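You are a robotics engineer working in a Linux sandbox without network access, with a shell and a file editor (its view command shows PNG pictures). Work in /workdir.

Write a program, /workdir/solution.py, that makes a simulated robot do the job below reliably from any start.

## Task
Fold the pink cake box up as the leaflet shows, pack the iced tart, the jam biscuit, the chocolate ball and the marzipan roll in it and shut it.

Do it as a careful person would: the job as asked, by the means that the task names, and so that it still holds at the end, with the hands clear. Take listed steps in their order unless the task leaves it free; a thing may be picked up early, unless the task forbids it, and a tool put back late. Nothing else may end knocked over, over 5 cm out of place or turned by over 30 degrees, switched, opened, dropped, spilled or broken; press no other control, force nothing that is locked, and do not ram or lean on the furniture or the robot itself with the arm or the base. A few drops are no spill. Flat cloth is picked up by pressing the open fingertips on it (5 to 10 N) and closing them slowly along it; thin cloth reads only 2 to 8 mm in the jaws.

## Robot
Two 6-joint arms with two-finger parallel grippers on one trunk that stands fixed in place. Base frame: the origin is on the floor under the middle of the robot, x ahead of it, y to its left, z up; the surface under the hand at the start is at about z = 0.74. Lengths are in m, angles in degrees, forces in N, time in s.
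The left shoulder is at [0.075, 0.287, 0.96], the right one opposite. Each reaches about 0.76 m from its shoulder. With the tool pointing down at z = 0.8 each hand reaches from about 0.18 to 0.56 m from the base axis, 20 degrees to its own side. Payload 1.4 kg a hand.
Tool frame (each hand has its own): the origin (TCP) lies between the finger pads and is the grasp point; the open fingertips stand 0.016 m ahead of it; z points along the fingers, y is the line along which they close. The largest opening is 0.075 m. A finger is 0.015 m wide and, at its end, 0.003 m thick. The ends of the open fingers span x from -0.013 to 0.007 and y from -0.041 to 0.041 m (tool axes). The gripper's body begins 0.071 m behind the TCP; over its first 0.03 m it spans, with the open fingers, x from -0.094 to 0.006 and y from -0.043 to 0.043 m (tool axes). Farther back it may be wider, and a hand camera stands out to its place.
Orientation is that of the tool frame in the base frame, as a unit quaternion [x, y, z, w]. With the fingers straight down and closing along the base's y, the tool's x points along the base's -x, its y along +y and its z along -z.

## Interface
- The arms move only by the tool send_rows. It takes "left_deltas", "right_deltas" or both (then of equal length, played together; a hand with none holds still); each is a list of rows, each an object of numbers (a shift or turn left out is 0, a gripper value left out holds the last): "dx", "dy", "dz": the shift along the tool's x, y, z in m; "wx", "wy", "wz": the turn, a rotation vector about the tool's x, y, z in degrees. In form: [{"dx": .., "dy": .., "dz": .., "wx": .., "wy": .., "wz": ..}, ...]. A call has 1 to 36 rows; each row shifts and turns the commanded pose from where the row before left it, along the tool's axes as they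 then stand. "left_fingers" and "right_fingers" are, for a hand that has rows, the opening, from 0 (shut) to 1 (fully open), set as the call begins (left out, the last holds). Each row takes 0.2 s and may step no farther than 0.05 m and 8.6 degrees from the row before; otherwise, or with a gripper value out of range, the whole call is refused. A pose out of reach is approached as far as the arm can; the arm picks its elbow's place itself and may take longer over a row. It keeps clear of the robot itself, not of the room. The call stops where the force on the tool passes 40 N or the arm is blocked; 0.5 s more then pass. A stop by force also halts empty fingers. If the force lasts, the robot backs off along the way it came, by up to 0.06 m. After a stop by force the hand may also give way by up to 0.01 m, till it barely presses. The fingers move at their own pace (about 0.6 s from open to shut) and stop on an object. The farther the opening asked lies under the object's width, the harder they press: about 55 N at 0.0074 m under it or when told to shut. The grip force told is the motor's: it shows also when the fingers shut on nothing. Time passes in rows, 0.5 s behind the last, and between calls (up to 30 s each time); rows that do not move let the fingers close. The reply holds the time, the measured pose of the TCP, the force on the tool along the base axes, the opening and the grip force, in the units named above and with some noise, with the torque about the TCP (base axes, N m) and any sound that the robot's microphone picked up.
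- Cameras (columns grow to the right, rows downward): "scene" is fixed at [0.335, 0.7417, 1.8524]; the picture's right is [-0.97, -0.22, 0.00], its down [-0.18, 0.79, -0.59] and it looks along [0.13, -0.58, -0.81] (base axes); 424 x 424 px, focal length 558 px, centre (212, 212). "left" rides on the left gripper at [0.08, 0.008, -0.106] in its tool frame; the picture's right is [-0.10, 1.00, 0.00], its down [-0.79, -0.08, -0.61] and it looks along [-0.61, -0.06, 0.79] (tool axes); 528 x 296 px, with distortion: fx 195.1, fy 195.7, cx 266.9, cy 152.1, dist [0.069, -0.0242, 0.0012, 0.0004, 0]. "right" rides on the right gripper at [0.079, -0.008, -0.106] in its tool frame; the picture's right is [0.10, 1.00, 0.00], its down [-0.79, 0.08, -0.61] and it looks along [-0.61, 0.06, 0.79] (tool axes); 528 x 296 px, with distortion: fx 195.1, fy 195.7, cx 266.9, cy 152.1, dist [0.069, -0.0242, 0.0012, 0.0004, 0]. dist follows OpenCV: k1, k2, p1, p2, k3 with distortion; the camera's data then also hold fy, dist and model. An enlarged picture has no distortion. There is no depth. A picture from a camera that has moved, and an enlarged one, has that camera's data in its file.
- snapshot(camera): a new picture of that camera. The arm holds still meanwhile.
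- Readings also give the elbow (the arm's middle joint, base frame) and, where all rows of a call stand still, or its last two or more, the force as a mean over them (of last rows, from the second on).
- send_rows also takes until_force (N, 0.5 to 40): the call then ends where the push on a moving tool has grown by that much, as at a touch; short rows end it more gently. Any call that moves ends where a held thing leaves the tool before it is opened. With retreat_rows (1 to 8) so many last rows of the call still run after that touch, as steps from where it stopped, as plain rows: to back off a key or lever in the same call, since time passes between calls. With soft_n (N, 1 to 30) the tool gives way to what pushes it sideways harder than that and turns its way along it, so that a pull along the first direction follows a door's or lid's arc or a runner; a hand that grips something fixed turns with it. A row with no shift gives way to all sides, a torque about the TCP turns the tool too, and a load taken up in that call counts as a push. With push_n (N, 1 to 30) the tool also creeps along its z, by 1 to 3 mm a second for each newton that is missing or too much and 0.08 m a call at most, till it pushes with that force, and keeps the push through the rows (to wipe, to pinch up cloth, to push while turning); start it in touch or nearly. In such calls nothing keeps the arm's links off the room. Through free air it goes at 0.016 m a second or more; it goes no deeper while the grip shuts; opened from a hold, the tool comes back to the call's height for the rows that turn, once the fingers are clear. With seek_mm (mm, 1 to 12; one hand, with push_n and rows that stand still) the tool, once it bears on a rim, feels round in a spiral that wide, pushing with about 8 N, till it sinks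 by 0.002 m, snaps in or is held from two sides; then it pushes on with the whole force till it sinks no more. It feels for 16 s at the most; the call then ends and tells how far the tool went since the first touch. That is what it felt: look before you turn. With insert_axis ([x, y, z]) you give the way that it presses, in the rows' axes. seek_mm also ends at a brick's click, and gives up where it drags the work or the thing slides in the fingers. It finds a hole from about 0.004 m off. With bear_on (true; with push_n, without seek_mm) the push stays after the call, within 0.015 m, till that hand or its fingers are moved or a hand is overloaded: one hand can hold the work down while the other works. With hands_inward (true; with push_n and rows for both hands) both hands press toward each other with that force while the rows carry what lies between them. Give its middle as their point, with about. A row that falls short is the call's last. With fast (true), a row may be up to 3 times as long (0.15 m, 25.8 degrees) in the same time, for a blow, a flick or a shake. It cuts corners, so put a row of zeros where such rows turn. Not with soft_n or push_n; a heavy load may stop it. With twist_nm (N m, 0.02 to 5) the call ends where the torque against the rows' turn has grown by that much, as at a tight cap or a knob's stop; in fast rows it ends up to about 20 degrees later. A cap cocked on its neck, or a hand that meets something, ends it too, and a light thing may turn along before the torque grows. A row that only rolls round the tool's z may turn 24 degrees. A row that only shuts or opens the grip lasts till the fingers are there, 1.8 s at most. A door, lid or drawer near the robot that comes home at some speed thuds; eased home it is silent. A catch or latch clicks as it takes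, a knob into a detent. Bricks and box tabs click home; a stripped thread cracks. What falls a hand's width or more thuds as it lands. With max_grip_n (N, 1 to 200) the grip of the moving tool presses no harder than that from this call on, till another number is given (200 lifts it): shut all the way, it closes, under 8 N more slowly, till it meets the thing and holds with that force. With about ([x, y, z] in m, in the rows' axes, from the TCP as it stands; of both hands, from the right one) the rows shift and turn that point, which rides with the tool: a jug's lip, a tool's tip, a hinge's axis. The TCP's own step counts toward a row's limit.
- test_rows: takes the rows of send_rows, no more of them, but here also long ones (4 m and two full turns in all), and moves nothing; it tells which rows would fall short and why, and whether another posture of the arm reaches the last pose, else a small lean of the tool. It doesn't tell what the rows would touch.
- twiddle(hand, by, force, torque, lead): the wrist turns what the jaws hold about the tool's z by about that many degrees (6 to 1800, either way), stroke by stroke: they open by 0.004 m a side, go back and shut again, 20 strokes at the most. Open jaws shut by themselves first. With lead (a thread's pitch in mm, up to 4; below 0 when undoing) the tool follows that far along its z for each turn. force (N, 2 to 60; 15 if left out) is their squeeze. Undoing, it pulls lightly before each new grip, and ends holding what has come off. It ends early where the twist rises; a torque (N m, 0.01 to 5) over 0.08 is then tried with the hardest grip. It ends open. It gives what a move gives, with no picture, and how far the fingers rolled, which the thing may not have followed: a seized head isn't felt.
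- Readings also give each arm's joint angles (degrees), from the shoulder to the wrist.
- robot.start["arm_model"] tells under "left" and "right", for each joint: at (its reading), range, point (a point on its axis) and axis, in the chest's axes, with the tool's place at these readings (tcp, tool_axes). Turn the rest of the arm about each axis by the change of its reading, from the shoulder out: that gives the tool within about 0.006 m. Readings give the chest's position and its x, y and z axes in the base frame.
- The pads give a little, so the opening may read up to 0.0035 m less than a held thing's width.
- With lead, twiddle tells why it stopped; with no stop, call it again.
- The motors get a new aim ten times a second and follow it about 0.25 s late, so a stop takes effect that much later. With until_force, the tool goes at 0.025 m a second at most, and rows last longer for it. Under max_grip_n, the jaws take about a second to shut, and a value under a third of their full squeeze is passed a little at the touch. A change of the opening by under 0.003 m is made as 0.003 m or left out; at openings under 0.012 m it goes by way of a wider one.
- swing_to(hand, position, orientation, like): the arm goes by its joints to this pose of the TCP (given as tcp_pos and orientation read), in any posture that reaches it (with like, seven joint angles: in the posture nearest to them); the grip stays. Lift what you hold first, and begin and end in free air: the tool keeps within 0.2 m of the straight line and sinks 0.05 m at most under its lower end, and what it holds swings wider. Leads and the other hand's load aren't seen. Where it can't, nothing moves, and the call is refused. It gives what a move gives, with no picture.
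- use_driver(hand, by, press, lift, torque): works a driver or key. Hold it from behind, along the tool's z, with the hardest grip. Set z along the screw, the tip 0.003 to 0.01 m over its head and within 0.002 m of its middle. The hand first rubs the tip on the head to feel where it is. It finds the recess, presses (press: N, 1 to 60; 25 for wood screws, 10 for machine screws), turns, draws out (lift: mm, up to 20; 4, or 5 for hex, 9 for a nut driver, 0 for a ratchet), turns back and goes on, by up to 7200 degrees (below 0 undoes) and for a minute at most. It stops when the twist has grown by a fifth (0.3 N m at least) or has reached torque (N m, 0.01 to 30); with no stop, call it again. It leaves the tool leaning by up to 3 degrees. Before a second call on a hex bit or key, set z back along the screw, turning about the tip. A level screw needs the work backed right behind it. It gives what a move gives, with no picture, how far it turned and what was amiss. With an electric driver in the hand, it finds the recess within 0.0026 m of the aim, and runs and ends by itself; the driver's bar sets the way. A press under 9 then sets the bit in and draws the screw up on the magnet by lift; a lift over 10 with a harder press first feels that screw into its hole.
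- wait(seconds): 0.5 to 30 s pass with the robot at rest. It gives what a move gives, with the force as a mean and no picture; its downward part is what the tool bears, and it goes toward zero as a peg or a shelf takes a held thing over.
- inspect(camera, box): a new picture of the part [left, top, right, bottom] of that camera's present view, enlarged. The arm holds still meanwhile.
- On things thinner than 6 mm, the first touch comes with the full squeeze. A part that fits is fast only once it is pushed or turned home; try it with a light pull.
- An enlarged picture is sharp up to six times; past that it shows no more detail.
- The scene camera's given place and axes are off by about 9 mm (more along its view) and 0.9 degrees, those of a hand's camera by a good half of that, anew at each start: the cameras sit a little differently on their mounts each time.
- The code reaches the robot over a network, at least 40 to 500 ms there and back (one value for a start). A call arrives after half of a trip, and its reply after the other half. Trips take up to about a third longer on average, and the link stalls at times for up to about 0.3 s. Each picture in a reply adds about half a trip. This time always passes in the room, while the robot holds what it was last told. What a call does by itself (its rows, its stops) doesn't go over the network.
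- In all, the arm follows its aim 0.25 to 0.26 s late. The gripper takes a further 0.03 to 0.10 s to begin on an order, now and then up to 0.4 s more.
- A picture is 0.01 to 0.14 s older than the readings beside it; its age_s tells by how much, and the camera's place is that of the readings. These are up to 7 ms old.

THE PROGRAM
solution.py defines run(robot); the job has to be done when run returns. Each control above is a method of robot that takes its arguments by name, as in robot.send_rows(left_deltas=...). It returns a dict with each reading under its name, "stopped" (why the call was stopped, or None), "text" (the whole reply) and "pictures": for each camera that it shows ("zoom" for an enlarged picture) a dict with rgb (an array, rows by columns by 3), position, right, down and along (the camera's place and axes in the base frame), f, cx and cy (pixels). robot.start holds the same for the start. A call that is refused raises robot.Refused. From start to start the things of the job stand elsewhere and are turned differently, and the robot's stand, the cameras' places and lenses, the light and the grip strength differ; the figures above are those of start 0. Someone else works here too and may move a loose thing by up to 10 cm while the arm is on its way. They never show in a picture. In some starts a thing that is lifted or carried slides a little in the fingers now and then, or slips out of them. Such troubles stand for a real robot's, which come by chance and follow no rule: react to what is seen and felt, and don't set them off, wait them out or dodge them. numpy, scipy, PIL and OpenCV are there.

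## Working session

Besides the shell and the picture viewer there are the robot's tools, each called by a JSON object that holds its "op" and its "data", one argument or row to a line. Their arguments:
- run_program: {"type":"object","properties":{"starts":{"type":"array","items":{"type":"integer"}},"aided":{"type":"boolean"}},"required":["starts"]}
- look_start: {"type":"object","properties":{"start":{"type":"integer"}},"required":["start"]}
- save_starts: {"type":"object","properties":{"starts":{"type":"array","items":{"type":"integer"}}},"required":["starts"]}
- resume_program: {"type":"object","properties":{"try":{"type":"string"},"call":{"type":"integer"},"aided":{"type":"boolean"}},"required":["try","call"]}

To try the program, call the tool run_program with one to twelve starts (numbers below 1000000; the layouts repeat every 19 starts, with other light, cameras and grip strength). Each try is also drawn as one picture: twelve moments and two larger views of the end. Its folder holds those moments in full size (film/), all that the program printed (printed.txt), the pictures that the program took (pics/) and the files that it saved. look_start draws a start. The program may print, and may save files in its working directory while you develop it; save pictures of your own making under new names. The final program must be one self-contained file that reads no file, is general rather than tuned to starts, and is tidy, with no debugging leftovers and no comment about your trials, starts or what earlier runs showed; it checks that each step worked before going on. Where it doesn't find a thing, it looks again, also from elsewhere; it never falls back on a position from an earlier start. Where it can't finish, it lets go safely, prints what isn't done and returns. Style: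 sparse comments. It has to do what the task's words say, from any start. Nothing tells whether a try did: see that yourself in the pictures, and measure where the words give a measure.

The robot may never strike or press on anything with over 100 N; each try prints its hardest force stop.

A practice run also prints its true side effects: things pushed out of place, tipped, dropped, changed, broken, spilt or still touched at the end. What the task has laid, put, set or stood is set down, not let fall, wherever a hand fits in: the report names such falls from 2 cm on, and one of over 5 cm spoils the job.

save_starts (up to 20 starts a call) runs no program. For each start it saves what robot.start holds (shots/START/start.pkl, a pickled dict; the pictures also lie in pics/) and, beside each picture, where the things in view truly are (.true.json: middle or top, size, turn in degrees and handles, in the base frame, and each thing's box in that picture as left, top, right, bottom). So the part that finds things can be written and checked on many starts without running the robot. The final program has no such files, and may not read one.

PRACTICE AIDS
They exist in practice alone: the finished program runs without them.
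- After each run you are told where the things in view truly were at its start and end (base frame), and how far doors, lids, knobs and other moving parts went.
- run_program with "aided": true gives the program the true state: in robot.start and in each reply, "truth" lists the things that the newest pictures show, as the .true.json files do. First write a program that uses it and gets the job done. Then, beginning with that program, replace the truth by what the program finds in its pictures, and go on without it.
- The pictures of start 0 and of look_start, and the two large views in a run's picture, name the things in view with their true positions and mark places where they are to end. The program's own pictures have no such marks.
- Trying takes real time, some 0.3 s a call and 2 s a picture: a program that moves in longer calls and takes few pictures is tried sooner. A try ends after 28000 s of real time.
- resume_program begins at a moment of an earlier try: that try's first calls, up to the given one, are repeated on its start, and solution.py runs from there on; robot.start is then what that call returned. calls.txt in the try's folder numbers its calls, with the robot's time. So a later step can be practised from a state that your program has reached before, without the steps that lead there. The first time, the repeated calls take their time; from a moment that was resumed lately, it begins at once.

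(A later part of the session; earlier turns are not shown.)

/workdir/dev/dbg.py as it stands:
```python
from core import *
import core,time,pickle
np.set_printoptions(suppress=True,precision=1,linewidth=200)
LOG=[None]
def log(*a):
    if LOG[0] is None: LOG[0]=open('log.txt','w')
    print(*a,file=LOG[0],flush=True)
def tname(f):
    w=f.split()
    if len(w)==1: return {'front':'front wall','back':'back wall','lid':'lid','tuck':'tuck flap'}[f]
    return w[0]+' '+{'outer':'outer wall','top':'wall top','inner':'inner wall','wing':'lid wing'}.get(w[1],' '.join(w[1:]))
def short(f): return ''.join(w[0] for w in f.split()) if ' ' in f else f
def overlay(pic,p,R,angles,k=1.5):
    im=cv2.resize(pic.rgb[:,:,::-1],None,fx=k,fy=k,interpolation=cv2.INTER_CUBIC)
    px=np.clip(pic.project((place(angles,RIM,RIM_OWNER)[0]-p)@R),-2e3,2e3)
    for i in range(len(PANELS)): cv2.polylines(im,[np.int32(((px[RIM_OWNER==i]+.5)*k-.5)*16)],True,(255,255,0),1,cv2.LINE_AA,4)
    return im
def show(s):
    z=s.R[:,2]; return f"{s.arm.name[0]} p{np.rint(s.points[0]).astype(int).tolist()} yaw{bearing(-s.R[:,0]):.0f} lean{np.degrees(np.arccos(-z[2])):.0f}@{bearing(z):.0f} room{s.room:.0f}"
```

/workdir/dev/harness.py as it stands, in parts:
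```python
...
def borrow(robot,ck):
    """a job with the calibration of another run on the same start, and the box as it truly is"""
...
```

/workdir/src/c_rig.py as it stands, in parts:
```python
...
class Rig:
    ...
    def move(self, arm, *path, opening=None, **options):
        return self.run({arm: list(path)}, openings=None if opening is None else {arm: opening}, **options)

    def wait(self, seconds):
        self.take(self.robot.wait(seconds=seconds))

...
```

View /workdir/m.png

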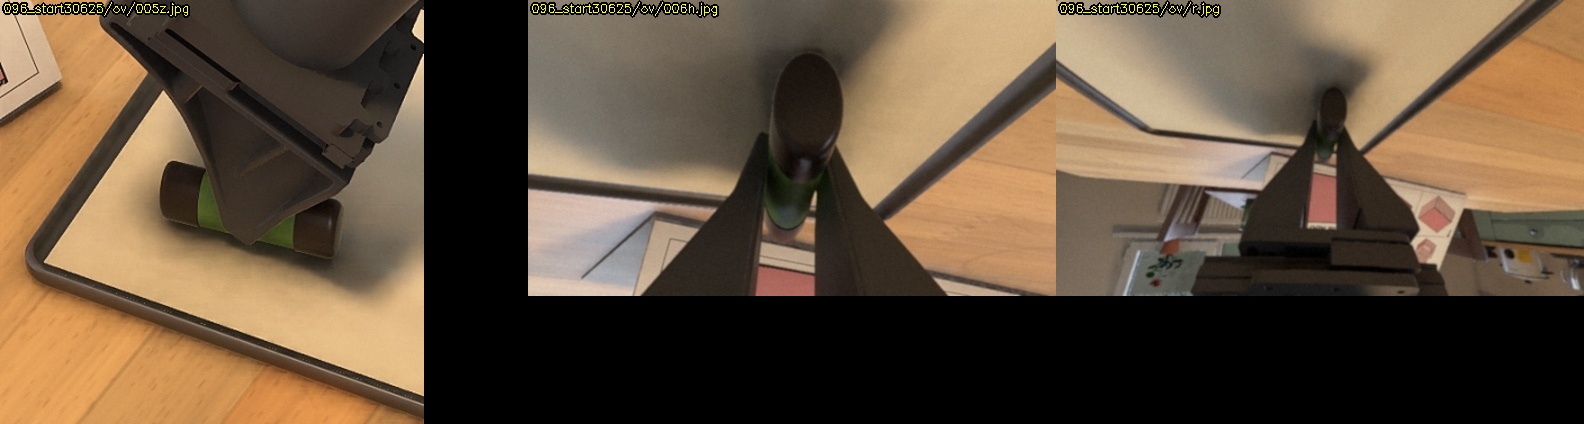

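```bash
cd /workdir && for d in runs/085_* runs/086_* runs/091_* runs/095_*; do echo -n "$(basename $d): "; grep 'grip \[' $d/log.txt | sed -E 's/.* w([0-9]+) .*/\1/' | tr '\n' ' '; echo; done | grep -v ': $' | cut -c10- | paste - - -
cat > solution.py <<'E'
import sys; sys.path.insert(0,'/workdir/dev')
from harness import *
@guard
def run(robot):
    g=borrow(robot,'/workdir/runs/095_start30625/ck_fold_left_side.pkl'); g.step='x'; a=g.right
    def st(t): log(t,round(g.robot.t,1),a.width,g.robot.reply['right_gripper_force'],g.stopped)
    st('start')
    for o in(30,26,23,20):
        g.move(a,opening=o,max_grip_n=4.5,pause=5); st(o); g.wait(1); st(' ')
    g.move(a,opening=40,pause=3); st(40)
    g.move(a,opening=21,max_grip_n=4.5,pause=5); st(21); g.wait(1); st(' ')
    g.move(a,opening=40,pause=3); st(40)
    for m in (1,2,3):
        g.move(a,opening=0,max_grip_n=m,pause=5); st(f'max {m}'); g.wait(1); st(' ');g.wait(1); st(' ')
        g.move(a,opening=40,pause=3,max_grip_n=200); st(40)
E
```

```text
1: 45 38 34 22 	12: 45 38 35 20 	13: 44 41 35 22 
15: 44 41 34 20 	16: 45 39 35 20 	2: 45 41 35 22 
3: 46 39 35 20 	4: 45 38 35 22 	5: 43 40 34 22 
6: 44 39 35 22 	7: 45 39 35 22 	10027: 44 39 35 22 
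1007: 44 41 35 22 	2019: 45 38 35 22 	3039: 44 40 34 22 
5025: 44 39 35 34 22 	6031: 44 41 35 21 	7040: 44 39 34 20 
8010: 45 38 35 32 21 	9018: 43 38 34 20 22 	23019: 44 39 34 22 
25023: 44 41 34 20 	4007: 44 38 34 34 21 	28512: 45 38 35 20 
29208: 44 41 35 20 	29924: 44 40 36 21 	30625: 45 38 34 15 16 15 16 16 20 
31321: 0 43 39 34 35 22 	32021: 45 40 34 22 	32725: 43 39 34 19 18 
33434: 44 39 34 22 	34138: 45 39 34 22 	34827: 43 39 34 22 
35531: 45 40 35 23 	36235: 44 42 34 20 	
```

{"op": "resume_program", "data": {
  "try": "095_start30625",
  "call": 452,
  "aided": true
}}

```text
start 30625: the program ran to its end; ended at 900 s after 4 calls; force stops 0; side effects: none; picture: runs/097_start30625/film.png
truly, at the start (base frame, m): pink cake box middle [0.458, 0.169, 0.741], turned -88.0 degrees; iced tart middle [0.51, -0.221, 0.756], turned 95.0 degrees; pink cake box inside top [0.462, 0.169, 0.742], turned -88.0 degrees; jam biscuit middle [0.501, -0.125, 0.756], turned 95.0 degrees; chocolate ball middle [0.629, -0.209, 0.759], turned 95.0 degrees; marzipan roll middle [0.62, -0.114, 0.756], turned 101.0 degrees; pink cake box right front ear middle [0.378, 0.053, 0.741], turned to -0.0 degrees (shut 90.0, open 0.0); pink cake box front wall middle [0.374, 0.167, 0.741], turned to 0.0 degrees (shut 90.0, open 0.0); pink cake box right outer wall middle [0.461, 0.052, 0.741], turned to -0.0 degrees (shut 90.0, open 0.0); pink cake box right wall top middle [0.462, 0.024, 0.741], turned to 0.0 degrees (shut 90.0, open 0.0); pink cake box right inner wall middle [0.463, -0.004, 0.741], turned to 0.0 degrees (shut 90.0, open 0.0); pink cake box left front ear middle [0.372, 0.281, 0.741], turned to -0.0 degrees (shut 90.0, open 0.0);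 pink cake box left outer wall middle [0.455, 0.286, 0.741], turned to -0.0 degrees (shut 90.0, open 0.0); pink cake box right back ear middle [0.544, 0.057, 0.741], turned to 0.0 degrees (shut 90.0, open 0.0); pink cake box back wall middle [0.543, 0.171, 0.741], turned to -0.0 degrees (shut 90.0, open 0.0); pink cake box left wall top middle [0.454, 0.314, 0.741], turned to 0.0 degrees (shut 90.0, open 0.0)
truly, at the end (base frame, m): pink cake box middle [0.345, 0.119, 0.741], turned -55.0 degrees; iced tart middle [0.388, 0.107, 0.754], turned 113.0 degrees; pink cake box inside top [0.348, 0.121, 0.742], turned -55.0 degrees; jam biscuit middle [0.316, 0.128, 0.754], turned 133.0 degrees; chocolate ball middle [0.344, 0.17, 0.757], turned 124.0 degrees; marzipan roll middle [0.621, -0.114, 0.756], turned 101.0 degrees; cake sheet middle [0.565, -0.167, 0.744], turned 95.0 degrees; pink cake box left lid wing middle [0.368, 0.259, 0.837], turned to 9.5 degrees (shut 90.0, open 0.0); pink cake box right lid wing middle [0.487, 0.094, 0.835], turned to 0.2 degrees (shut 90.0, open 0.0); pink cake box right wall top middle [0.396, 0.046, 0.793], turned to 88.3 degrees (shut 90.0, open 0.0); pink cake box right inner wall middle [0.395, 0.048, 0.768], turned to 91.9 degrees (shut 90.0, open 0.0); pink cake box right front ear middle [0.369, 0.027, 0.766], turned to 89.5 degrees (shut 90.0, open 0.0); cake box leaflet middle [0.869, 0.031, 0.873], turned -105.0 degrees; pink cake box tuck flap middle [0.473, 0.209, 0.89], turned to 0.8 degrees (shut 90.0, open 0.0); pink cake box left wall top middle [0.294, 0.191, 0.793], turned to 90.6 degrees (shut 90.0, open 0.0); pink cake box left outer wall middle [0.293, 0.193, 0.767], turned to 89.5 degrees (shut 90.0, open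 0.0)
truly, parts that move: pink cake box right front ear turns from 90 (shut) to 0 (open) degrees: -0 at the start, -8 to 151.6 on the way, 89.5 at the end; pink cake box front wall turns from 90 (shut) to 0 (open) degrees: 0 at the start, 0 to 144.6 on the way, 89.3 at the end; pink cake box right outer wall turns from 90 (shut) to 0 (open) degrees: -0 at the start, -0.1 to 90.5 on the way, 89.5 at the end; pink cake box right wall top turns from 90 (shut) to 0 (open) degrees: 0 at the start, -0.5 to 101.2 on the way, 88.3 at the end; pink cake box right inner wall turns from 90 (shut) to 0 (open) degrees: 0 at the start, -0.3 to 108.1 on the way, 91.9 at the end; pink cake box left front ear turns from 90 (shut) to 0 (open) degrees: -0 at the start, -8 to 151.7 on the way, 89.5 at the end; pink cake box left outer wall turns from 90 (shut) to 0 (open) degrees: -0 at the start, -0 to 90.5 on the way, 89.5 at the end; pink cake box right back ear turns from 90 (shut) to 0 (open) degrees: 0 at the start, -2.5 to 151.8 on the way, 89.5 at the end
```

```bash
cd /workdir && cut -c1-200 runs/097_start30625/log.txt
```

```text
Traceback (most recent call last):
  File "/workdir/dev/harness.py", line 86, in run
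    try: f(robot)
         ~^^^^^^^
  File "solution.py", line 7, in run
    st('start')
    ~~^^^^^^^^^
  File "solution.py", line 6, in st
    def st(t): log(t,round(g.robot.t,1),a.width,g.robot.reply['right_gripper_force'],g.stopped)
                                                ~~~~~~~~~~~~~^^^^^^^^^^^^^^^^^^^^^^^
KeyError: 'right_gripper_force'
```

```bash
cd /workdir && cat solution.py && cat src/f_pack.py
```

```text
import sys; sys.path.insert(0,'/workdir/dev')
from harness import *
@guard
def run(robot):
    g=borrow(robot,'/workdir/runs/095_start30625/ck_fold_left_side.pkl'); g.step='x'; a=g.right
    def st(t): log(t,round(g.robot.t,1),a.width,g.robot.reply['right_gripper_force'],g.stopped)
    st('start')
    for o in(30,26,23,20):
        g.move(a,opening=o,max_grip_n=4.5,pause=5); st(o); g.wait(1); st(' ')
    g.move(a,opening=40,pause=3); st(40)
    g.move(a,opening=21,max_grip_n=4.5,pause=5); st(21); g.wait(1); st(' ')
    g.move(a,opening=40,pause=3); st(40)
    for m in (1,2,3):
        g.move(a,opening=0,max_grip_n=m,pause=5); st(f'max {m}'); g.wait(1); st(' ');g.wait(1); st(' ')
        g.move(a,opening=40,pause=3,max_grip_n=200); st(40)
# ---------------------------------------------------------------- packing; cakes are kept track of in the base frame

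GRIP_HEIGHT, CARRY_HEIGHT, CAKE_GRIP = 2, 80, 4.5
PACK_POSE, GATE = vec(335, 140, 38), vec(0, -180, CARRY_HEIGHT)
TRAY_VIEWS = ((420, -230, 80), (470, -190, 0), (330, -200, 0), (420, -120, 80), (420, -330, 70), (400, 20, 60))
Plan = namedtuple('Plan', 'room lean take give goal')


def leaning(yaw, lean):
    return hand(yaw, heading(yaw), lean)


def arm_room(arm, tip, R):
    """How far a pose in the base frame is from the joints' ends (degrees) and from the robot's body (2 mm)."""
    joints = inverse(arm.side, tip, R)
    balls, radii = arm_balls(arm.side, joints)[3:], BALL_RADII[3:]
    return min(joint_margin(joints), np.min(balls[:, 0] - radii - np.where(balls[:, 2] - radii < 905, 164, 125)) / 2)


def cake_outline(name, find):
    cake = CAKES[name]
    ends = [O] if find.axis is None else [20 * heading(find.axis), -20 * heading(find.axis)]
    return np.vstack([find.foot + end + cake.width / 2 * RING + 0.7 * cake.height * Z for end in ends])


class Packer(Folder):
    def __init__(self, robot):
        super().__init__(robot)
        self.cakes, self.packed, self.places, self.surveys = {}, [], [], 0

    def set_box(self):
        """Takes the box by its left wall to where the right hand reaches all of its floor."""
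        arm = self.left
        tip, R = self.grip_wall(arm)
        self.carry(arm, (tip + Z, R), PACK_POSE)
        self.move(arm, opening=40)
        self.withdraw(arm)
        self.move(arm, opening=75)
        self.confirm(arm)
        self.note('set', arm)
        self.park(arm)

    def spot(self, name, share=1):
        return vec(*self.state[:2], FLOOR) + share * rot(Z, self.state[2]) @ vec(*CAKES[name].spot, 0)

    def inside_box(self, point):
        o, B = box_frame(self.state)
        return np.all(np.abs((point - o) @ B)[:2] < (HALF_DEPTH, HALF_WIDTH))

    def sight(self, name, picture, around, reach):
        """The best match for a cake on the tray or the table near a place, or in the box."""
        camera, others = self.right.camera(self.state), [find.foot for find in self.cakes.values()] + [O]
        finds = [Find(0, around, None)]
        for level, centre, span, doubt in ((TRAY, around, reach, 0), (TABLE, around, reach, 0.08), (FLOOR, self.state, 90, 0.08)):
            find = find_cake(picture, *camera, name, vec(*centre[:2], level), span)
            if self.inside_box(find.foot) == (level == FLOOR) and cdist([find.foot], others).min() > 36:
                finds.append(find._replace(score=find.score - doubt))
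        return max(finds, key=attrgetter('score'))

    def survey_cakes(self, name):
        """Searches for the cakes from above until the one named is found."""
        for _ in TRAY_VIEWS:
            x, y, yaw = TRAY_VIEWS[self.surveys % len(TRAY_VIEWS)]
            self.surveys += 1
            self.travel(self.right, within_reach(-1, vec(x, y, 940), leaning(yaw, -12)), 75)
            picture = self.snapshot(self.right)
            for (sure, near), each in product(((0.66, np.inf), (0.53, 190)), CAKES):
                if each not in self.cakes:
                    find = self.sight(each, picture, vec(420, y + 30, TABLE), 270)
                    if find.score > sure and cdist([find.foot], self.places + [O]).min() < near:
                        self.cakes[each] = find
                        self.places += [find.foot] * int(find.foot[2] == TRAY)
            if name in self.cakes:
                return
        raise Failure(f'the {name} is not to be found')

    def plan(self, name, goals, headings):
        """The lean, the goal and the headings at both ends that leave the right hand most room."""
        cake, find, (o, B) = CAKES[name], self.cakes[name], box_frame(self.state)
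        card = o + np.r_[self.rim(), place(self.state[ANGLES], FACE, FACE_OWNER)[0]] @ B.T
        things = np.vstack([card[card[:, 2] > TABLE + 4]] + [cake_outline(*item) for item in self.cakes.items() if item[0] != name])

        def room(foot, yaw, lean, opening):
            R, tip = leaning(yaw, lean), foot + GRIP_HEIGHT * Z
            least = min(arm_room(self.right, tip, R), arm_room(self.right, tip + 70 * Z, R),
                        *[2 * hand_distance((things - tip - rise * Z) @ R, opening).min() + 12 for rise in (0, 30)])
            return min(least, 12) + least / 20

        plans = []
        for lean in range(-20, 45, 4):
            yaws = range(-120, 131, 10) if find.axis is None else (find.axis, find.axis + 180)
            here, take = max((room(find.foot, yaw, lean, min(75, cake.width + 26)), yaw) for yaw in yaws)
            for goal in goals:
                there, give = max((room(goal, yaw, lean, cake.width + 4), yaw) for yaw in headings)
                plans.append(Plan(min(here, there) - abs(lean - 22) / 10, lean, take, give, goal))
        return max(plans, key=attrgetter('room'))

    def next_move(self, name):
        """Plans a cake's way into the box, or else to a handier place on the tray."""
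        turns = np.arange(-30, 61, 10) if self.cakes[name].axis is None else 90
        plans = [self.plan(name, [self.spot(name)], np.atleast_1d(self.state[2] + turns))]
        if plans[0].room < 1:
            taken = [find.foot for find in self.cakes.values()]
            free = [goal for goal in self.places + [vec(*np.mean(self.places, 0)[:2], TRAY)] if cdist([goal], taken).min() > 60]
            plans += [self.plan(name, free, range(-90, 91, 30))] if free else []
        return max(plans, key=attrgetter('room'))

    def recheck(self, name, reach, sure=0.6):
        """Looks at a cake again; tells whether it still stands about where it was thought to."""
        before = self.cakes.pop(name)
        picture = self.snapshot(self.right)
        find = find_cake(picture, *self.right.camera(self.state), name, before.foot, reach)
        if find.score < sure:
            find = max(find, self.sight(name, picture, before.foot, 120), key=attrgetter('score'))
        self.note(f'saw {find.score:.2f} {(find.foot - before.foot)} {find.axis}')
        if find.score < min(sure, 0.52):
            return False
        self.cakes[name] = find
        return np.linalg.norm(find.foot - before.foot) < reach

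    def holding(self, name):
        return 0.65 * CAKES[name].width < self.right.width < CAKES[name].width + 2

    def pick(self, name, plan):
        """Takes a cake up by its sides; returns the tool's point at its foot, or None."""
        arm, cake = self.right, CAKES[name]
        corner = lower_corner(leaning(0, plan.lean))

        def aim(height, force=O):
            _, foot, axis = self.cakes[name]
            yaw = plan.take if axis is None else plan.take + wrap(axis - plan.take, 180)
            R = leaning(yaw, plan.lean)
            return self.aim_world(arm, foot + heading(yaw) + (height - R[2] @ corner) * Z, R, force)

        self.travel(arm, aim(80), 75)
        if not self.recheck(name, 40):
            return None
        self.move(arm, aim(52), step=15)
        if not self.recheck(name, 15):
            return None
        (eye, axes), find = arm.camera(self.state), self.cakes[name]
        ray = axes.T @ (find.foot + 15 * Z - eye)
        self.move(arm, aim(52), aim(8), step=10, opening=min(75, cake.width + 26))
        self.move(arm, aim(0, -6 * Z), step=4, pause=1)
        self.feel_table(arm, corner, find.foot[2] - TABLE)
        eye, axes = arm.camera(self.state, arm.looked_from)
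        middle = eye + axes @ ray * (find.foot[2] + 15 - eye[2]) / (axes[2] @ ray)
        self.cakes[name] = find._replace(foot=vec(*middle[:2], find.foot[2]))
        self.move(arm, aim(GRIP_HEIGHT), step=5, pause=1)
        self.note(f'before {self.cakes[name].foot - self.pose(arm)[0]}')
        self.move(arm, opening=0, max_grip_n=CAKE_GRIP, pause=6)
        tip, R = self.pose(arm)
        along, offset = unit(R[:, 0] * [1, 1, 0]), self.cakes[name].foot - tip
        foot = R.T @ (np.clip(offset @ along, -2, 4) * along + offset[2] * Z)
        self.note(f'offset {offset @ along:.1f} {offset @ R[:, 1]:.1f} {offset[2]:.1f}')
        self.note(f'grip {foot}', arm)
        if self.holding(name):
            self.move(arm, aim(30), step=12)
        return foot if self.holding(name) else None

    def bring(self, name, R, foot):
        """Carries a cake past the lid's wing and over its spot; tells whether the box is there to take it."""
        arm = self.right
        gate = self.aim_world(arm, self.to_world(GATE, R)[0], R, at=foot)
        aim = lambda: self.aim_world(arm, self.spot(name) + CARRY_HEIGHT * Z, R, at=foot)
        self.move(arm, *self.transit(arm, gate, 50), swing=7)
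        for _ in range(4):
            if not self.holding(name) or not self.look(arm) or self.astray(PACK_POSE):
                break
            if np.linalg.norm(aim()[0] - arm.command[0]) < 15:
                return True
            self.move(arm, aim())
        self.move(arm, gate)
        return False

    def put(self, name, plan, foot):
        """Sets a cake down at its goal, or back where it was; tells whether it stayed in the fingers till then."""
        arm, yaw, goals = self.right, plan.give, [plan.goal]
        aim = lambda goal, height: self.aim_world(arm, goal + height * Z, leaning(yaw, plan.lean), at=foot)
        packing = plan.goal[2] == FLOOR
        if packing and self.bring(name, leaning(yaw, plan.lean), foot):
            goals = [self.spot(name, share) for share in (1, 0.85, 0.7)]
            self.move(arm, aim(goals[0], 62), step=10)
        elif self.holding(name):
            if packing:
                yaw, goals = plan.take, [self.cakes[name].foot]
            self.move(arm, *self.transit(arm, aim(goals[0], 45), 50), swing=7)
        if not self.holding(name):
            return False
        self.move(arm, aim(goals[0], 30), step=8, pause=1)
        self.snapshot(arm)
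        for goal in goals:
            self.move(arm, aim(goal, 30), aim(goal, -2), step=6, pause=1)
            self.note('down', arm, foot)
            if self.where(arm, foot)[2] < goal[2] - TABLE + 10:
                break
        held = self.holding(name)
        self.move(arm, opening=CAKES[name].width + 4, max_grip_n=200, pause=1)
        self.move(arm, aim(goal, 85), step=12)
        self.move(arm, opening=75)
        self.loosen(3, 2)
        self.cakes[name] = Find(1, goal, None if self.cakes[name].axis is None else yaw)
        if packing and goal[2] != FLOOR:
            raise Failure('the box is not where it was')
        return held

    def pack_cake(self, name):
        for _ in range(8):
            if self.astray(PACK_POSE):
                self.park(self.right)
                self.set_box()
            for each in self.packed:
                self.cakes[each] = self.cakes[each]._replace(foot=self.spot(each))
            if name not in self.cakes:
                self.survey_cakes(name)
            if np.linalg.norm(self.cakes[name].foot - self.spot(name)) < 21:
                return self.packed.append(name)
            plan = self.next_move(name)
            self.note(f'{name} plan {np.rint(plan[:4])}')
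            foot = self.pick(name, plan)
            if foot is not None and self.put(name, plan, foot):
                self.recheck(name, 14, 0.3)
            elif self.right.width < 74:
                self.move(self.right, opening=min(75, CAKES[name].width + 20), max_grip_n=200)
                self.cakes.pop(name, None)
        raise Failure(f'the {name} does not get into the box')

    def pack(self):
        for name in CAKES:
            if name not in self.packed:
                self.pack_cake(name)
        self.park(self.right)
```

```bash
cd /workdir && cat src/c_rig.py
```

```text
# ---------------------------------------------------------------- the robot and what it knows

BOX, ANGLES = slice(0, 3), slice(3, 3 + len(FLAPS))
Fit = namedtuple('Fit', 'score inliers spill bare surprise state covariance')
FINGER_APEXES = np.array([[3, -38.75, -2.3], [3, 38.75, -2.3]])


class Arm:
    def __init__(self, name, start):
        self.name, self.side = name, 1 if name == 'left' else -1
        first = ANGLES.stop + (12 if self.side < 0 else 0)
        self.offsets, self.mount_errors = slice(first, first + 6), slice(first + 6, first + 12)
        self.read(start)
        self.command = self.sent = self.reading
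        self.sag, self.drag, self.adrift = np.zeros(6), np.zeros(6), False
        self.looked_from = self.joints
        self.calibrations = 0
        (tip, R), picture = self.reading, Picture(start['pictures'][name])
        self.mount = R.T @ (picture.position - tip), R.T @ picture.axes

    def read(self, reply):
        R = Rotation.from_quat(reply[self.name + '_orientation']).as_matrix()
        self.reading = np.array(reply[self.name + '_tcp_pos']) * 1000 + R @ TIP, R
        self.joints = inverse(self.side, *self.reading)
        self.width = reply[self.name + '_width'] * 1000

    def lead(self, pose):
        """Takes a pose as the next command; returns what to send so that sag and friction are made up for."""
        joints = inverse(self.side, *pose, REACH)
        self.drag = np.clip(self.drag + (joints - inverse(self.side, *self.command, REACH)) / 2, -JOINT_DRAG, JOINT_DRAG)
        self.command = pose
        return forward(self.side, np.clip(joints + self.sag + self.drag, JOINT_RANGE[:, 0] + 1, JOINT_RANGE[:, 1] - 1))

    def strain(self):
        return inverse(self.side, *self.sent) - self.joints - self.sag - self.drag

    def trim(self):
        """Learns the joints' sag while the hand bears on nothing, or after a stop where the robot's own command lies."""
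        self.sag = self.sag + self.strain()
        if self.adrift or np.abs(self.sag).max() > 2.5:
            self.command, self.sent = self.reading, forward(self.side, self.joints + self.drag)
            self.sag, self.adrift = np.zeros(6), False

    def halt(self):
        self.command = self.sent = self.reading
        self.adrift = True

    def camera_mount(self, state):
        errors = state[self.mount_errors]
        return self.mount[0] + errors[:3], turn(errors[3:]) @ self.mount[1]

    def camera(self, state, joints=None):
        tip, R = forward(self.side, (self.joints if joints is None else joints) + state[self.offsets])
        position, axes = self.camera_mount(state)
        return tip + R @ position, R @ axes


def box_frame(state):
    return vec(state[0], state[1], TABLE), rot(Z, state[2])


def box_view(state, position, axes):
    o, B = box_frame(state)
    return B.T @ (position - o), B.T @ axes


def assume(state, covariance, index, value, doubt):
    state[index] = value
    covariance[index, :] = covariance[:, index] = 0
    covariance[index, index] = doubt ** 2


def linearise(function, state, indices):
    value = function(state)
    J = np.zeros((len(value), len(state)))
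    for i in indices:
        J[:, i] = (function(state + 0.01 * np.eye(len(state))[i]) - value) / 0.01
    return J


def rows_between(start, goal, step, swing):
    """Rows that take the fingertips straight to the goal, each with the pose it ends in."""
    (tip0, R0), (tip1, R1) = start, goal
    w = rotvec(R0.T @ R1)
    n = max(1, int(np.ceil(max(np.linalg.norm(tip1 - tip0) / step, np.linalg.norm(w) / swing))))
    poses = [(tip0 + (tip1 - tip0) * k / n, R0 @ turn(w * k / n)) for k in range(n + 1)]
    rows = []
    for (a, A), (b, B) in zip(poses, poses[1:]):
        shift = A.T @ (b - B @ TIP - a + A @ TIP) / 1000
        rows.append((dict(zip(('dx', 'dy', 'dz', 'wx', 'wy', 'wz'), map(float, (*shift, *w / n)))), (b, B)))
    return rows


class Rig:
    """Keeps one Kalman estimate of the box's pose, its flaps' angles and each arm's joint and camera errors."""

    def __init__(self, robot):
        self.robot = robot
        self.left, self.right = self.arms = [Arm(name, robot.start) for name in ('left', 'right')]
        self.state = np.zeros(ANGLES.stop + 24)
        arm_errors = [1.2, 1.2, 1.2, 1.8, 1.8, 1.8, 4, 4, 4, 0.35, 0.35, 0.35]
        self.covariance = np.diag(vec(100, 100, 30, *[0.05] * len(FLAPS), *arm_errors * 2) ** 2)
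        self.stopped, self.clicks, self.fixed = None, 0, set()

    def angle(self, flap):
        return self.state[ANGLES][FLAPS.index(flap)]

    def doubt(self, flap):
        return np.sqrt(np.diag(self.covariance)[ANGLES][FLAPS.index(flap)])

    def expect(self, flap, angle, doubt):
        assume(self.state, self.covariance, ANGLES.start + FLAPS.index(flap), angle, doubt)

    def fix(self, *flaps):
        for flap in flaps:
            self.expect(flap, 89.5, 0.6)
            self.fixed.add(flap)

    def loosen(self, shift, yaw):
        self.covariance[BOX, BOX] += np.diag([shift, shift, yaw]) ** 2

    def angles(self, shape):
        return [shape.get(flap, angle) for flap, angle in zip(FLAPS, self.state[ANGLES])]

    def on(self, panel, point, shape=None):
        """Where a point of the flat blank lies in the box's frame, as it's folded now or with some other angles."""
        o, R = panel_frames(self.angles(shape or {}))[panel]
        return o + R @ point

    def to_world(self, point, R):
        o, B = box_frame(self.state)
        return o + B @ point, B @ R

    def pose(self, arm):
        """Where the fingertips truly are, in the base frame."""
        return forward(arm.side, arm.joints + self.state[arm.offsets])

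    def where(self, arm, at=O):
        (o, B), (tip, R) = box_frame(self.state), self.pose(arm)
        return B.T @ (tip + R @ at - o)

    def aim_world(self, arm, point, R, force=O, at=O):
        """The command that brings the tool's point `at` there and lets it push with that force."""
        joints = inverse(arm.side, point - R @ at, R)
        torques = jacobian(arm.side, joints).T @ np.r_[force, np.cross(R @ at, force)]
        return forward(arm.side, joints - self.state[arm.offsets] + np.degrees(torques / JOINT_STIFFNESS))

    def aim(self, arm, point, R, force=O, at=O):
        return self.aim_world(arm, *self.to_world(point, R), box_frame(self.state)[1] @ force, at)

    def push(self, arm):
        """The force that the joints' deflection tells of, in the box's axes."""
        weights = 1 / vec(6, 8, 7, 0.7, 0.7, 0.7)
        torques = JOINT_STIFFNESS * np.radians(arm.strain())
        J = jacobian(arm.side, arm.joints)[:3]
        return box_frame(self.state)[1].T @ np.linalg.lstsq(J.T * weights[:, None], weights * torques, rcond=None)[0]

    def take(self, reply):
        for arm in self.arms:
            arm.read(reply)
        self.stopped = reply['stopped'] or ('out of reach' if 'out of reach' in reply['text'] else None)
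        self.clicks += reply['text'].count('click')
        return reply

    def run(self, paths, step=25, swing=7.5, openings=None, pause=0, **options):
        """Plays the arms' lists of commands together; tells whether they ran to their end."""
        plans = {}
        for arm, path in paths.items():
            plans[arm], path = [], [arm.lead(pose) for pose in path]
            for start, goal in zip([arm.sent] + path, path or [arm.sent]):
                plans[arm] += rows_between(start, goal, step, swing)
        length = max(map(len, plans.values())) + pause
        for first in range(0, length, 36):
            arguments = dict(options)
            for arm, plan in plans.items():
                plan += [({'dx': 0.0}, plan[-1][1])] * (length - len(plan))
                arguments[arm.name + '_deltas'] = [row for row, _ in plan[first:first + 36]]
                arm.sent = plan[first:first + 36][-1][1]
            for arm, opening in (openings or {}).items():
                arguments[arm.name + '_fingers'] = float(np.clip(opening / 75, 0, 1))
            self.take(self.robot.send_rows(**arguments))
            if self.stopped:
                self.recover(plans)
                return False
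        return True

    def recover(self, movers):
        """A stop takes the push off both hands; the one that only held something gets its push back."""
        reason = self.stopped
        holders = {arm: [arm.command] for arm in self.arms if arm not in movers and arm.name not in reason}
        for arm in movers if reason == 'out of reach' else self.arms:
            arm.halt()
        if reason != 'out of reach' and any(np.linalg.norm(path[0][0] - arm.reading[0]) > 12 for arm, path in holders.items()):
            self.run(holders, step=12)
        self.stopped = reason

    def interrupted(self):
        return self.stopped not in (None, 'out of reach')

    def move(self, arm, *path, opening=None, **options):
        return self.run({arm: list(path)}, openings=None if opening is None else {arm: opening}, **options)

    def wait(self, seconds):
        self.take(self.robot.wait(seconds=seconds))

    def transit(self, arm, goal, height):
        """Commands that rise to a height over the table, swing over by the joints and come down on the goal."""
        def raised(tip, R, share=1):
            overhang = max(0, np.max(BALL_RADII[7:] - HAND_BALLS @ R[2]))
            return within_reach(arm.side, tip + share * max(0, TABLE + height + overhang - tip[2]) * Z, R)

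        def rise(tip, R):
            count = 1 + int(np.linalg.norm(raised(tip, R)[0] - tip) / 40)
            return [raised(tip, R, (k + 1) / count) for k in range(count)]

        up, down = rise(*arm.command), rise(*goal)[::-1]
        first, last = inverse(arm.side, *up[-1]), inverse(arm.side, *down[0])
        n = int(np.ceil(max(np.abs(last - first).max() / 14, np.linalg.norm(down[0][0] - up[-1][0]) / 70, 1)))
        path = up + [raised(*forward(arm.side, first + (last - first) * k / n)) for k in range(1, n)] + down
        return [pose for before, pose in zip([arm.command] + path, path + [goal])
                if np.linalg.norm(pose[0] - before[0]) + np.linalg.norm(pose[1] - before[1]) > 1e-3]

    def snapshot(self, arm):
        picture = Picture(self.robot.snapshot(camera=arm.name)['pictures'][arm.name])
        R = picture.axes @ arm.mount[1].T
        arm.joints = inverse(arm.side, picture.position - R @ arm.mount[0], R)
        moved = np.minimum(np.abs(arm.joints - arm.looked_from) / 25, 1)
        self.covariance[arm.offsets, arm.offsets] += np.diag(0.04 * moved + 0.002)
        arm.looked_from = arm.joints
        if not self.stopped:
            arm.trim()
        if arm.width > 74 and arm.calibrations < 4:
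            self.calibrate(arm, picture)
        return self.mask_hands(arm, picture)

    def mask_hands(self, arm, picture):
        position, axes = arm.camera(self.state)
        for each in self.arms:
            tip, R = self.pose(each)
            hulls = [tip + hull @ R.T for hull in hand_hulls(each.width)]
            if each is not arm:
                balls = arm_balls(each.side, each.joints + self.state[each.offsets])
                hulls += [centre + 1.3 * radius * np.r_[np.eye(3), -np.eye(3)] for centre, radius in zip(balls, BALL_RADII[:12])]
            picture.hide([(hull - position) @ axes for hull in hulls], 5 if each is arm else 12)
        return picture

    def update(self, function, indices, value, doubt, gate):
        """Corrects the estimate by a measured value of a function of it, unless that is too far off."""
        J = linearise(function, self.state, indices)
        spread, surprise = J @ self.covariance @ J.T + doubt ** 2 * np.eye(len(J)), value - function(self.state)
        if surprise @ np.linalg.solve(spread, surprise) > gate:
            return False
        gain = self.covariance @ J.T @ np.linalg.inv(spread)
        self.state = self.state + gain @ surprise
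        self.covariance = self.covariance - gain @ J @ self.covariance
        return True

    def feel_table(self, arm, at, height):
        """Learns from a light touch at a known height."""
        def level(state):
            tip, R = forward(arm.side, arm.joints + state[arm.offsets])
            return (tip + R @ at)[2:] - TABLE

        self.note(f'touch {level(self.state)[0] - height:.1f}')
        self.update(level, np.r_[arm.offsets], height, 1, 30)

    def calibrate(self, arm, picture):
        """Learns how the camera sits from where it sees the open fingertips."""
        def apexes(state):
            position, axes = arm.camera_mount(state)
            return picture.project((FINGER_APEXES - position) @ axes).ravel()

        seen = picture.fingertips(picture.project((FINGER_APEXES - arm.mount[0]) @ arm.mount[1]))
        if seen is not None:
            arm.calibrations += self.update(apexes, np.r_[arm.mount_errors], seen.ravel(), 0.8, 20)

    def view(self, arm, state=None):
        """The camera's pose in the box's frame."""
        state = self.state if state is None else state
        return box_view(state, *arm.camera(state))

    def fit(self, arm, picture, state, covariance, spans=(20, 12, 6, 4, 3, 3)):
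        """Corrects an estimate by a picture and rates the result."""
        position, axes = self.view(arm, state)

        def seen(other):
            p, R = self.view(arm, other)
            return np.r_[p - position, rotvec(R @ axes.T), other[ANGLES] - state[ANGLES]]

        J = linearise(seen, state, np.r_[BOX, ANGLES, arm.offsets, arm.mount_errors])
        spread = J @ covariance @ J.T + np.diag(np.r_[[0.3] * 3, [0.1] * 3, [0.01] * len(FLAPS)]) ** 2
        change, left, inliers = fit_box(picture, position, axes, state[ANGLES], spread, spans)
        mask = picture.silhouette(position + change[:3], turn(change[3:6]) @ axes, state[ANGLES] + change[6:])
        core = cv2.erode(mask, np.ones((5, 5), np.uint8)) > 0
        around = cv2.dilate(mask, np.ones((41, 41), np.uint8)) > cv2.dilate(mask, np.ones((7, 7), np.uint8))
        patches = cv2.connectedComponents(np.uint8(picture.pink))[1]
        joined = np.isin(patches, np.unique(patches[picture.pink & core]))
        pink = max(np.sum(picture.pink & core), 1)
        spill, bare = np.sum(joined & around) / pink, np.sum((picture.pinkness < -0.2) & ~picture.dark & core) / pink
        surprise = change @ np.linalg.solve(spread, change)
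        gain, shift = covariance @ J.T @ np.linalg.inv(spread), 0 * state
        for _ in range(5):
            shift = gain @ (change - seen(state + shift) + J @ shift)
        return Fit(inliers + np.sum(picture.evidence * mask, dtype=int) / 25 - surprise / 2, inliers, spill, bare, surprise,
                   state + shift, covariance - gain @ (spread - left) @ gain.T)

    def refit(self, arm, picture, guess, shift, yaw, flaps=()):
        """Fits from a rough guess of the box's pose and of some flaps' angles."""
        state, covariance = self.state.copy(), self.covariance + np.diag(self.play(2.5)) ** 2
        for i, doubt in zip([0, 1, 2] + [ANGLES.start + FLAPS.index(flap) for flap in flaps], [shift, shift, yaw] + [10] * len(flaps)):
            assume(state, covariance, i, guess[i], doubt)
        fit = self.fit(arm, picture, state, covariance, (30, 20, 12, 6, 4, 3, 3))
        return fit._replace(score=fit.score - 15)

    def search(self, arm, picture, reach, yaws, *more):
        """Fits for a box that may lie anywhere around."""
        views = [(picture, *arm.camera(self.state))] + [(each, each.position, each.axes) for each in more]
        return [self.refit(arm, picture, pose, 20, 8) for pose in search_box(views, self.state[ANGLES], self.state[BOX], reach, yaws)]

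    def reshape(self, arm, picture, best, flaps):
        """Betters a poor fit by trying flaps at all sorts of angles, one after the other."""
        changed = set()
        for flap, angle in product(flaps * 2, range(-46, 93, 23)):
            if flap not in self.fixed and (angle >= 0 or flap == 'lid') and (best.spill > 0.004 or best.bare > 0.02):
                guess = best.state.copy()
                guess[ANGLES.start + FLAPS.index(flap)] = angle
                fit = self.refit(arm, picture, guess, 12, 4, changed | {flap})
                if fit.score > best.score + 15:
                    best, changed = fit, changed | {flap}
        return best

    def play(self, degrees):
        """A doubt for each entry of the state that is the angle of a bent flap which nothing holds."""
        doubts = np.zeros(len(self.state))
        doubts[ANGLES] = [degrees * (abs(self.angle(flap)) > 4 and flap not in self.fixed) for flap in FLAPS]
        return doubts

    def adopt(self, fits):
        self.best = best = max(fits, key=lambda fit: fit.score)
        if best.inliers < 25 or best.spill > 0.06 or best.bare > 0.5:
            return False
        self.state, self.covariance = best.state, best.covariance
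        return True

    def look(self, arm, flap=None, angles=(None,), doubt=5):
        """Updates the estimate from a new picture, trying each of several angles for a flap."""
        return self.judge(arm, self.snapshot(arm), flap, angles, doubt)

    def judge(self, arm, picture, flap, angles, doubt):
        self.covariance += np.diag(self.play(1)) ** 2
        fits = []
        for angle in angles:
            state, covariance = self.state.copy(), self.covariance.copy()
            if flap:
                assume(state, covariance, ANGLES.start + FLAPS.index(flap), angle, doubt)
            fits.append(self.fit(arm, picture, state, covariance))
        best = max(fits, key=lambda fit: fit.score)
        if best.inliers < 45 or best.spill > 0.015 or best.bare > 0.2 or best.surprise > 30:
            fits += self.search(arm, picture, 132, self.state[2] + np.arange(-48, 49, 6))
            fits += [self.refit(arm, picture, fit.state, 15, 8) for fit in (best, max(fits, key=attrgetter('score')))]
        return self.adopt(fits)
```

```bash
cd /workdir && cat > solution.py <<'EOF'
import sys; sys.path.insert(0,'/workdir/dev')
from harness import *
@guard
def run(robot):
    g=borrow(robot,'/workdir/runs/095_start30625/ck_fold_left_side.pkl'); g.step='x'; a=g.right
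    def st(t): log(t,round(g.robot.t,1),a.width,g.robot.reply['right_gripper_force'],g.stopped)
    g.wait(0.5)
    st('start')
    for o in(30,26,23,20):
        g.move(a,opening=o,max_grip_n=4.5,pause=5); st(o); g.wait(1); st(' ')
    g.move(a,opening=40,pause=3); st(40)
    g.move(a,opening=21,max_grip_n=4.5,pause=5); st(21); g.wait(1); st(' ')
    g.move(a,opening=40,pause=3); st(40)
    for m in (1,2,3,4.5):
        g.move(a,opening=0,max_grip_n=m,pause=5); st(f'max {m}'); g.wait(1); st(' ');g.wait(1); st(' ')
        g.move(a,opening=40,pause=3,max_grip_n=200); st(40)
EOF
sed -n 448,460p runs/095_start30625/calls.txt | cut -c1-250; grep -n "CAKES" -A6 src/b_vision.py | head -30
```

```text
448 886.1 s send_rows
449 886.4 s snapshot
450 888.9 s send_rows
451 893.0 s send_rows
452 896.5 s send_rows
453 901.5 s send_rows
454 901.9 s snapshot
455 903.3 s send_rows
456 907.4 s send_rows
457 907.8 s snapshot
458 916.4 s send_rows
459 916.8 s snapshot
460 918.5 s send_rows
190:CAKES = {
191-    'iced tart': Cake(54, 25, (26, -35), [(PAPER, (20, 0), (26.5, 15)), (PASTRY, (25.5, 15), (24.5, 21)), (ICING, (21.5, 22), (17, 25))]),
192-    'jam biscuit': Cake(48, 24, (-21, 24), [(PAPER, (18, 0), (23.5, 11)), (DOUGH, (22.5, 11), (21.5, 17), (15, 23)), (JAM, (9.5, 24))]),
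193-    'chocolate ball': Cake(42, 30, (26, 43), [(PAPER, (15, 0), (19, 11)), (SPRINKLED, (17, 11), (15, 19), (6, 27))]),
194-    'marzipan roll': Cake(26, 25, (-25, -41), [(DIPPED, (13, -33), (13, -20)), (MARZIPAN, (12.5, -20), (12.5, 20)), (DIPPED, (13, 20), (13, 33))]),
195-}
196-RING = np.array([heading(angle) for angle in range(0, 360, 15)])
--
244:    cake, lying = CAKES[name], name == 'marzipan roll'
245-    plain = logs = np.log(picture.smooth + 8)
246-    size = max(2, int(700 / np.linalg.norm(around - eye)))
247-    if name == 'chocolate ball':
248-        plain = cv2.morphologyEx(logs, cv2.MORPH_OPEN, cv2.getStructuringElement(cv2.MORPH_ELLIPSE, (2 * size + 1,) * 2))
249-    speckle = cv2.GaussianBlur(np.minimum(4 * (logs - plain).mean(2), 1), (0, 0), size / 2)
250-    colours = np.float32(np.dstack([plain @ np.array([[0.5, 0.5, -1], [1, -1, 0], [0.16, 0.16, 0.08]]).T, speckle]))
```

{"op": "resume_program", "data": {
  "try": "095_start30625",
  "call": 452,
  "aided": true
}}

```text
start 30625: the program ran to its end; ended at 963 s after 33 calls; force stops 0; side effects: none; picture: runs/098_start30625/film.png
truly, at the start (base frame, m): pink cake box middle [0.458, 0.169, 0.741], turned -88.0 degrees; iced tart middle [0.51, -0.221, 0.756], turned 95.0 degrees; pink cake box inside top [0.462, 0.169, 0.742], turned -88.0 degrees; jam biscuit middle [0.501, -0.125, 0.756], turned 95.0 degrees; chocolate ball middle [0.629, -0.209, 0.759], turned 95.0 degrees; marzipan roll middle [0.62, -0.114, 0.756], turned 101.0 degrees; pink cake box right front ear middle [0.378, 0.053, 0.741], turned to -0.0 degrees (shut 90.0, open 0.0); pink cake box front wall middle [0.374, 0.167, 0.741], turned to 0.0 degrees (shut 90.0, open 0.0); pink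 cake box right outer wall middle [0.461, 0.052, 0.741], turned to -0.0 degrees (shut 90.0, open 0.0); pink cake box right wall top middle [0.462, 0.024, 0.741], turned to 0.0 degrees (shut 90.0, open 0.0); pink cake box right inner wall middle [0.463, -0.004, 0.741], turned to 0.0 degrees (shut 90.0, open 0.0); pink cake box left front ear middle [0.372, 0.281, 0.741], turned to -0.0 degrees (shut 90.0, open 0.0); pink cake box left outer wall middle [0.455, 0.286, 0.741], turned to -0.0 degrees (shut 90.0, open 0.0); pink cake box right back ear middle [0.544, 0.057, 0.741], turned to 0.0 degrees (shut 90.0, open 0.0); pink cake box back wall middle [0.543, 0.171, 0.741], turned to -0.0 degrees (shut 90.0, open 0.0); pink cake box left wall top middle [0.454, 0.314, 0.741], turned to 0.0 degrees (shut 90.0, open 0.0)
truly, at the end (base frame, m): pink cake box middle [0.345, 0.119, 0.741], turned -55.0 degrees; iced tart middle [0.388, 0.107, 0.754], turned 113.0 degrees; pink cake box inside top [0.348, 0.121, 0.742], turned -55.0 degrees; jam biscuit middle [0.316, 0.128, 0.754], turned 133.0 degrees; chocolate ball middle [0.344, 0.17, 0.757], turned 124.0 degrees; marzipan roll middle [0.621, -0.114, 0.756], turned 102.0 degrees; cake sheet middle [0.565, -0.167, 0.744], turned 95.0 degrees; pink cake box left lid wing middle [0.368, 0.259, 0.837], turned to 9.5 degrees (shut 90.0, open 0.0); pink cake box right lid wing middle [0.487, 0.094, 0.835], turned to 0.2 degrees (shut 90.0, open 0.0); pink cake box right wall top middle [0.396, 0.046, 0.793], turned to 88.3 degrees (shut 90.0, open 0.0); pink cake box right inner wall middle [0.395, 0.048, 0.768], turned to 91.9 degrees (shut 90.0, open 0.0); pink cake box right front ear middle [0.369, 0.027, 0.766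], turned to 89.5 degrees (shut 90.0, open 0.0); cake box leaflet middle [0.869, 0.031, 0.873], turned -105.0 degrees; pink cake box tuck flap middle [0.473, 0.209, 0.89], turned to 0.8 degrees (shut 90.0, open 0.0); pink cake box left wall top middle [0.294, 0.191, 0.793], turned to 90.6 degrees (shut 90.0, open 0.0); pink cake box left outer wall middle [0.293, 0.193, 0.767], turned to 89.5 degrees (shut 90.0, open 0.0)
truly, parts that move: pink cake box right front ear turns from 90 (shut) to 0 (open) degrees: -0 at the start, -0 to 89.5 on the way, 89.5 at the end; pink cake box front wall turns from 90 (shut) to 0 (open) degrees: 0 at the start, 0 to 0 on the way, 0 at the end; pink cake box right outer wall turns from 90 (shut) to 0 (open) degrees: -0 at the start, -0 to -0 on the way, -0 at the end; pink cake box right wall top turns from 90 (shut) to 0 (open) degrees: 0 at the start, 0 to 88.3 on the way, 88.3 at the end; pink cake box right inner wall turns from 90 (shut) to 0 (open) degrees: 0 at the start, 0 to 91.9 on the way, 91.9 at the end; pink cake box left front ear turns from 90 (shut) to 0 (open) degrees: -0 at the start, -0 to -0 on the way, -0 at the end; pink cake box left outer wall turns from 90 (shut) to 0 (open) degrees: -0 at the start, -0 to 89.5 on the way, 89.5 at the end; pink cake box right back ear turns from 90 (shut) to 0 (open) degrees: 0 at the start, 0 to 0 on the way, 0 at the end
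```

```bash
cd /workdir && cat runs/098_start30625/printed.txt | cut -c1-150
```

```text
(no output)
```

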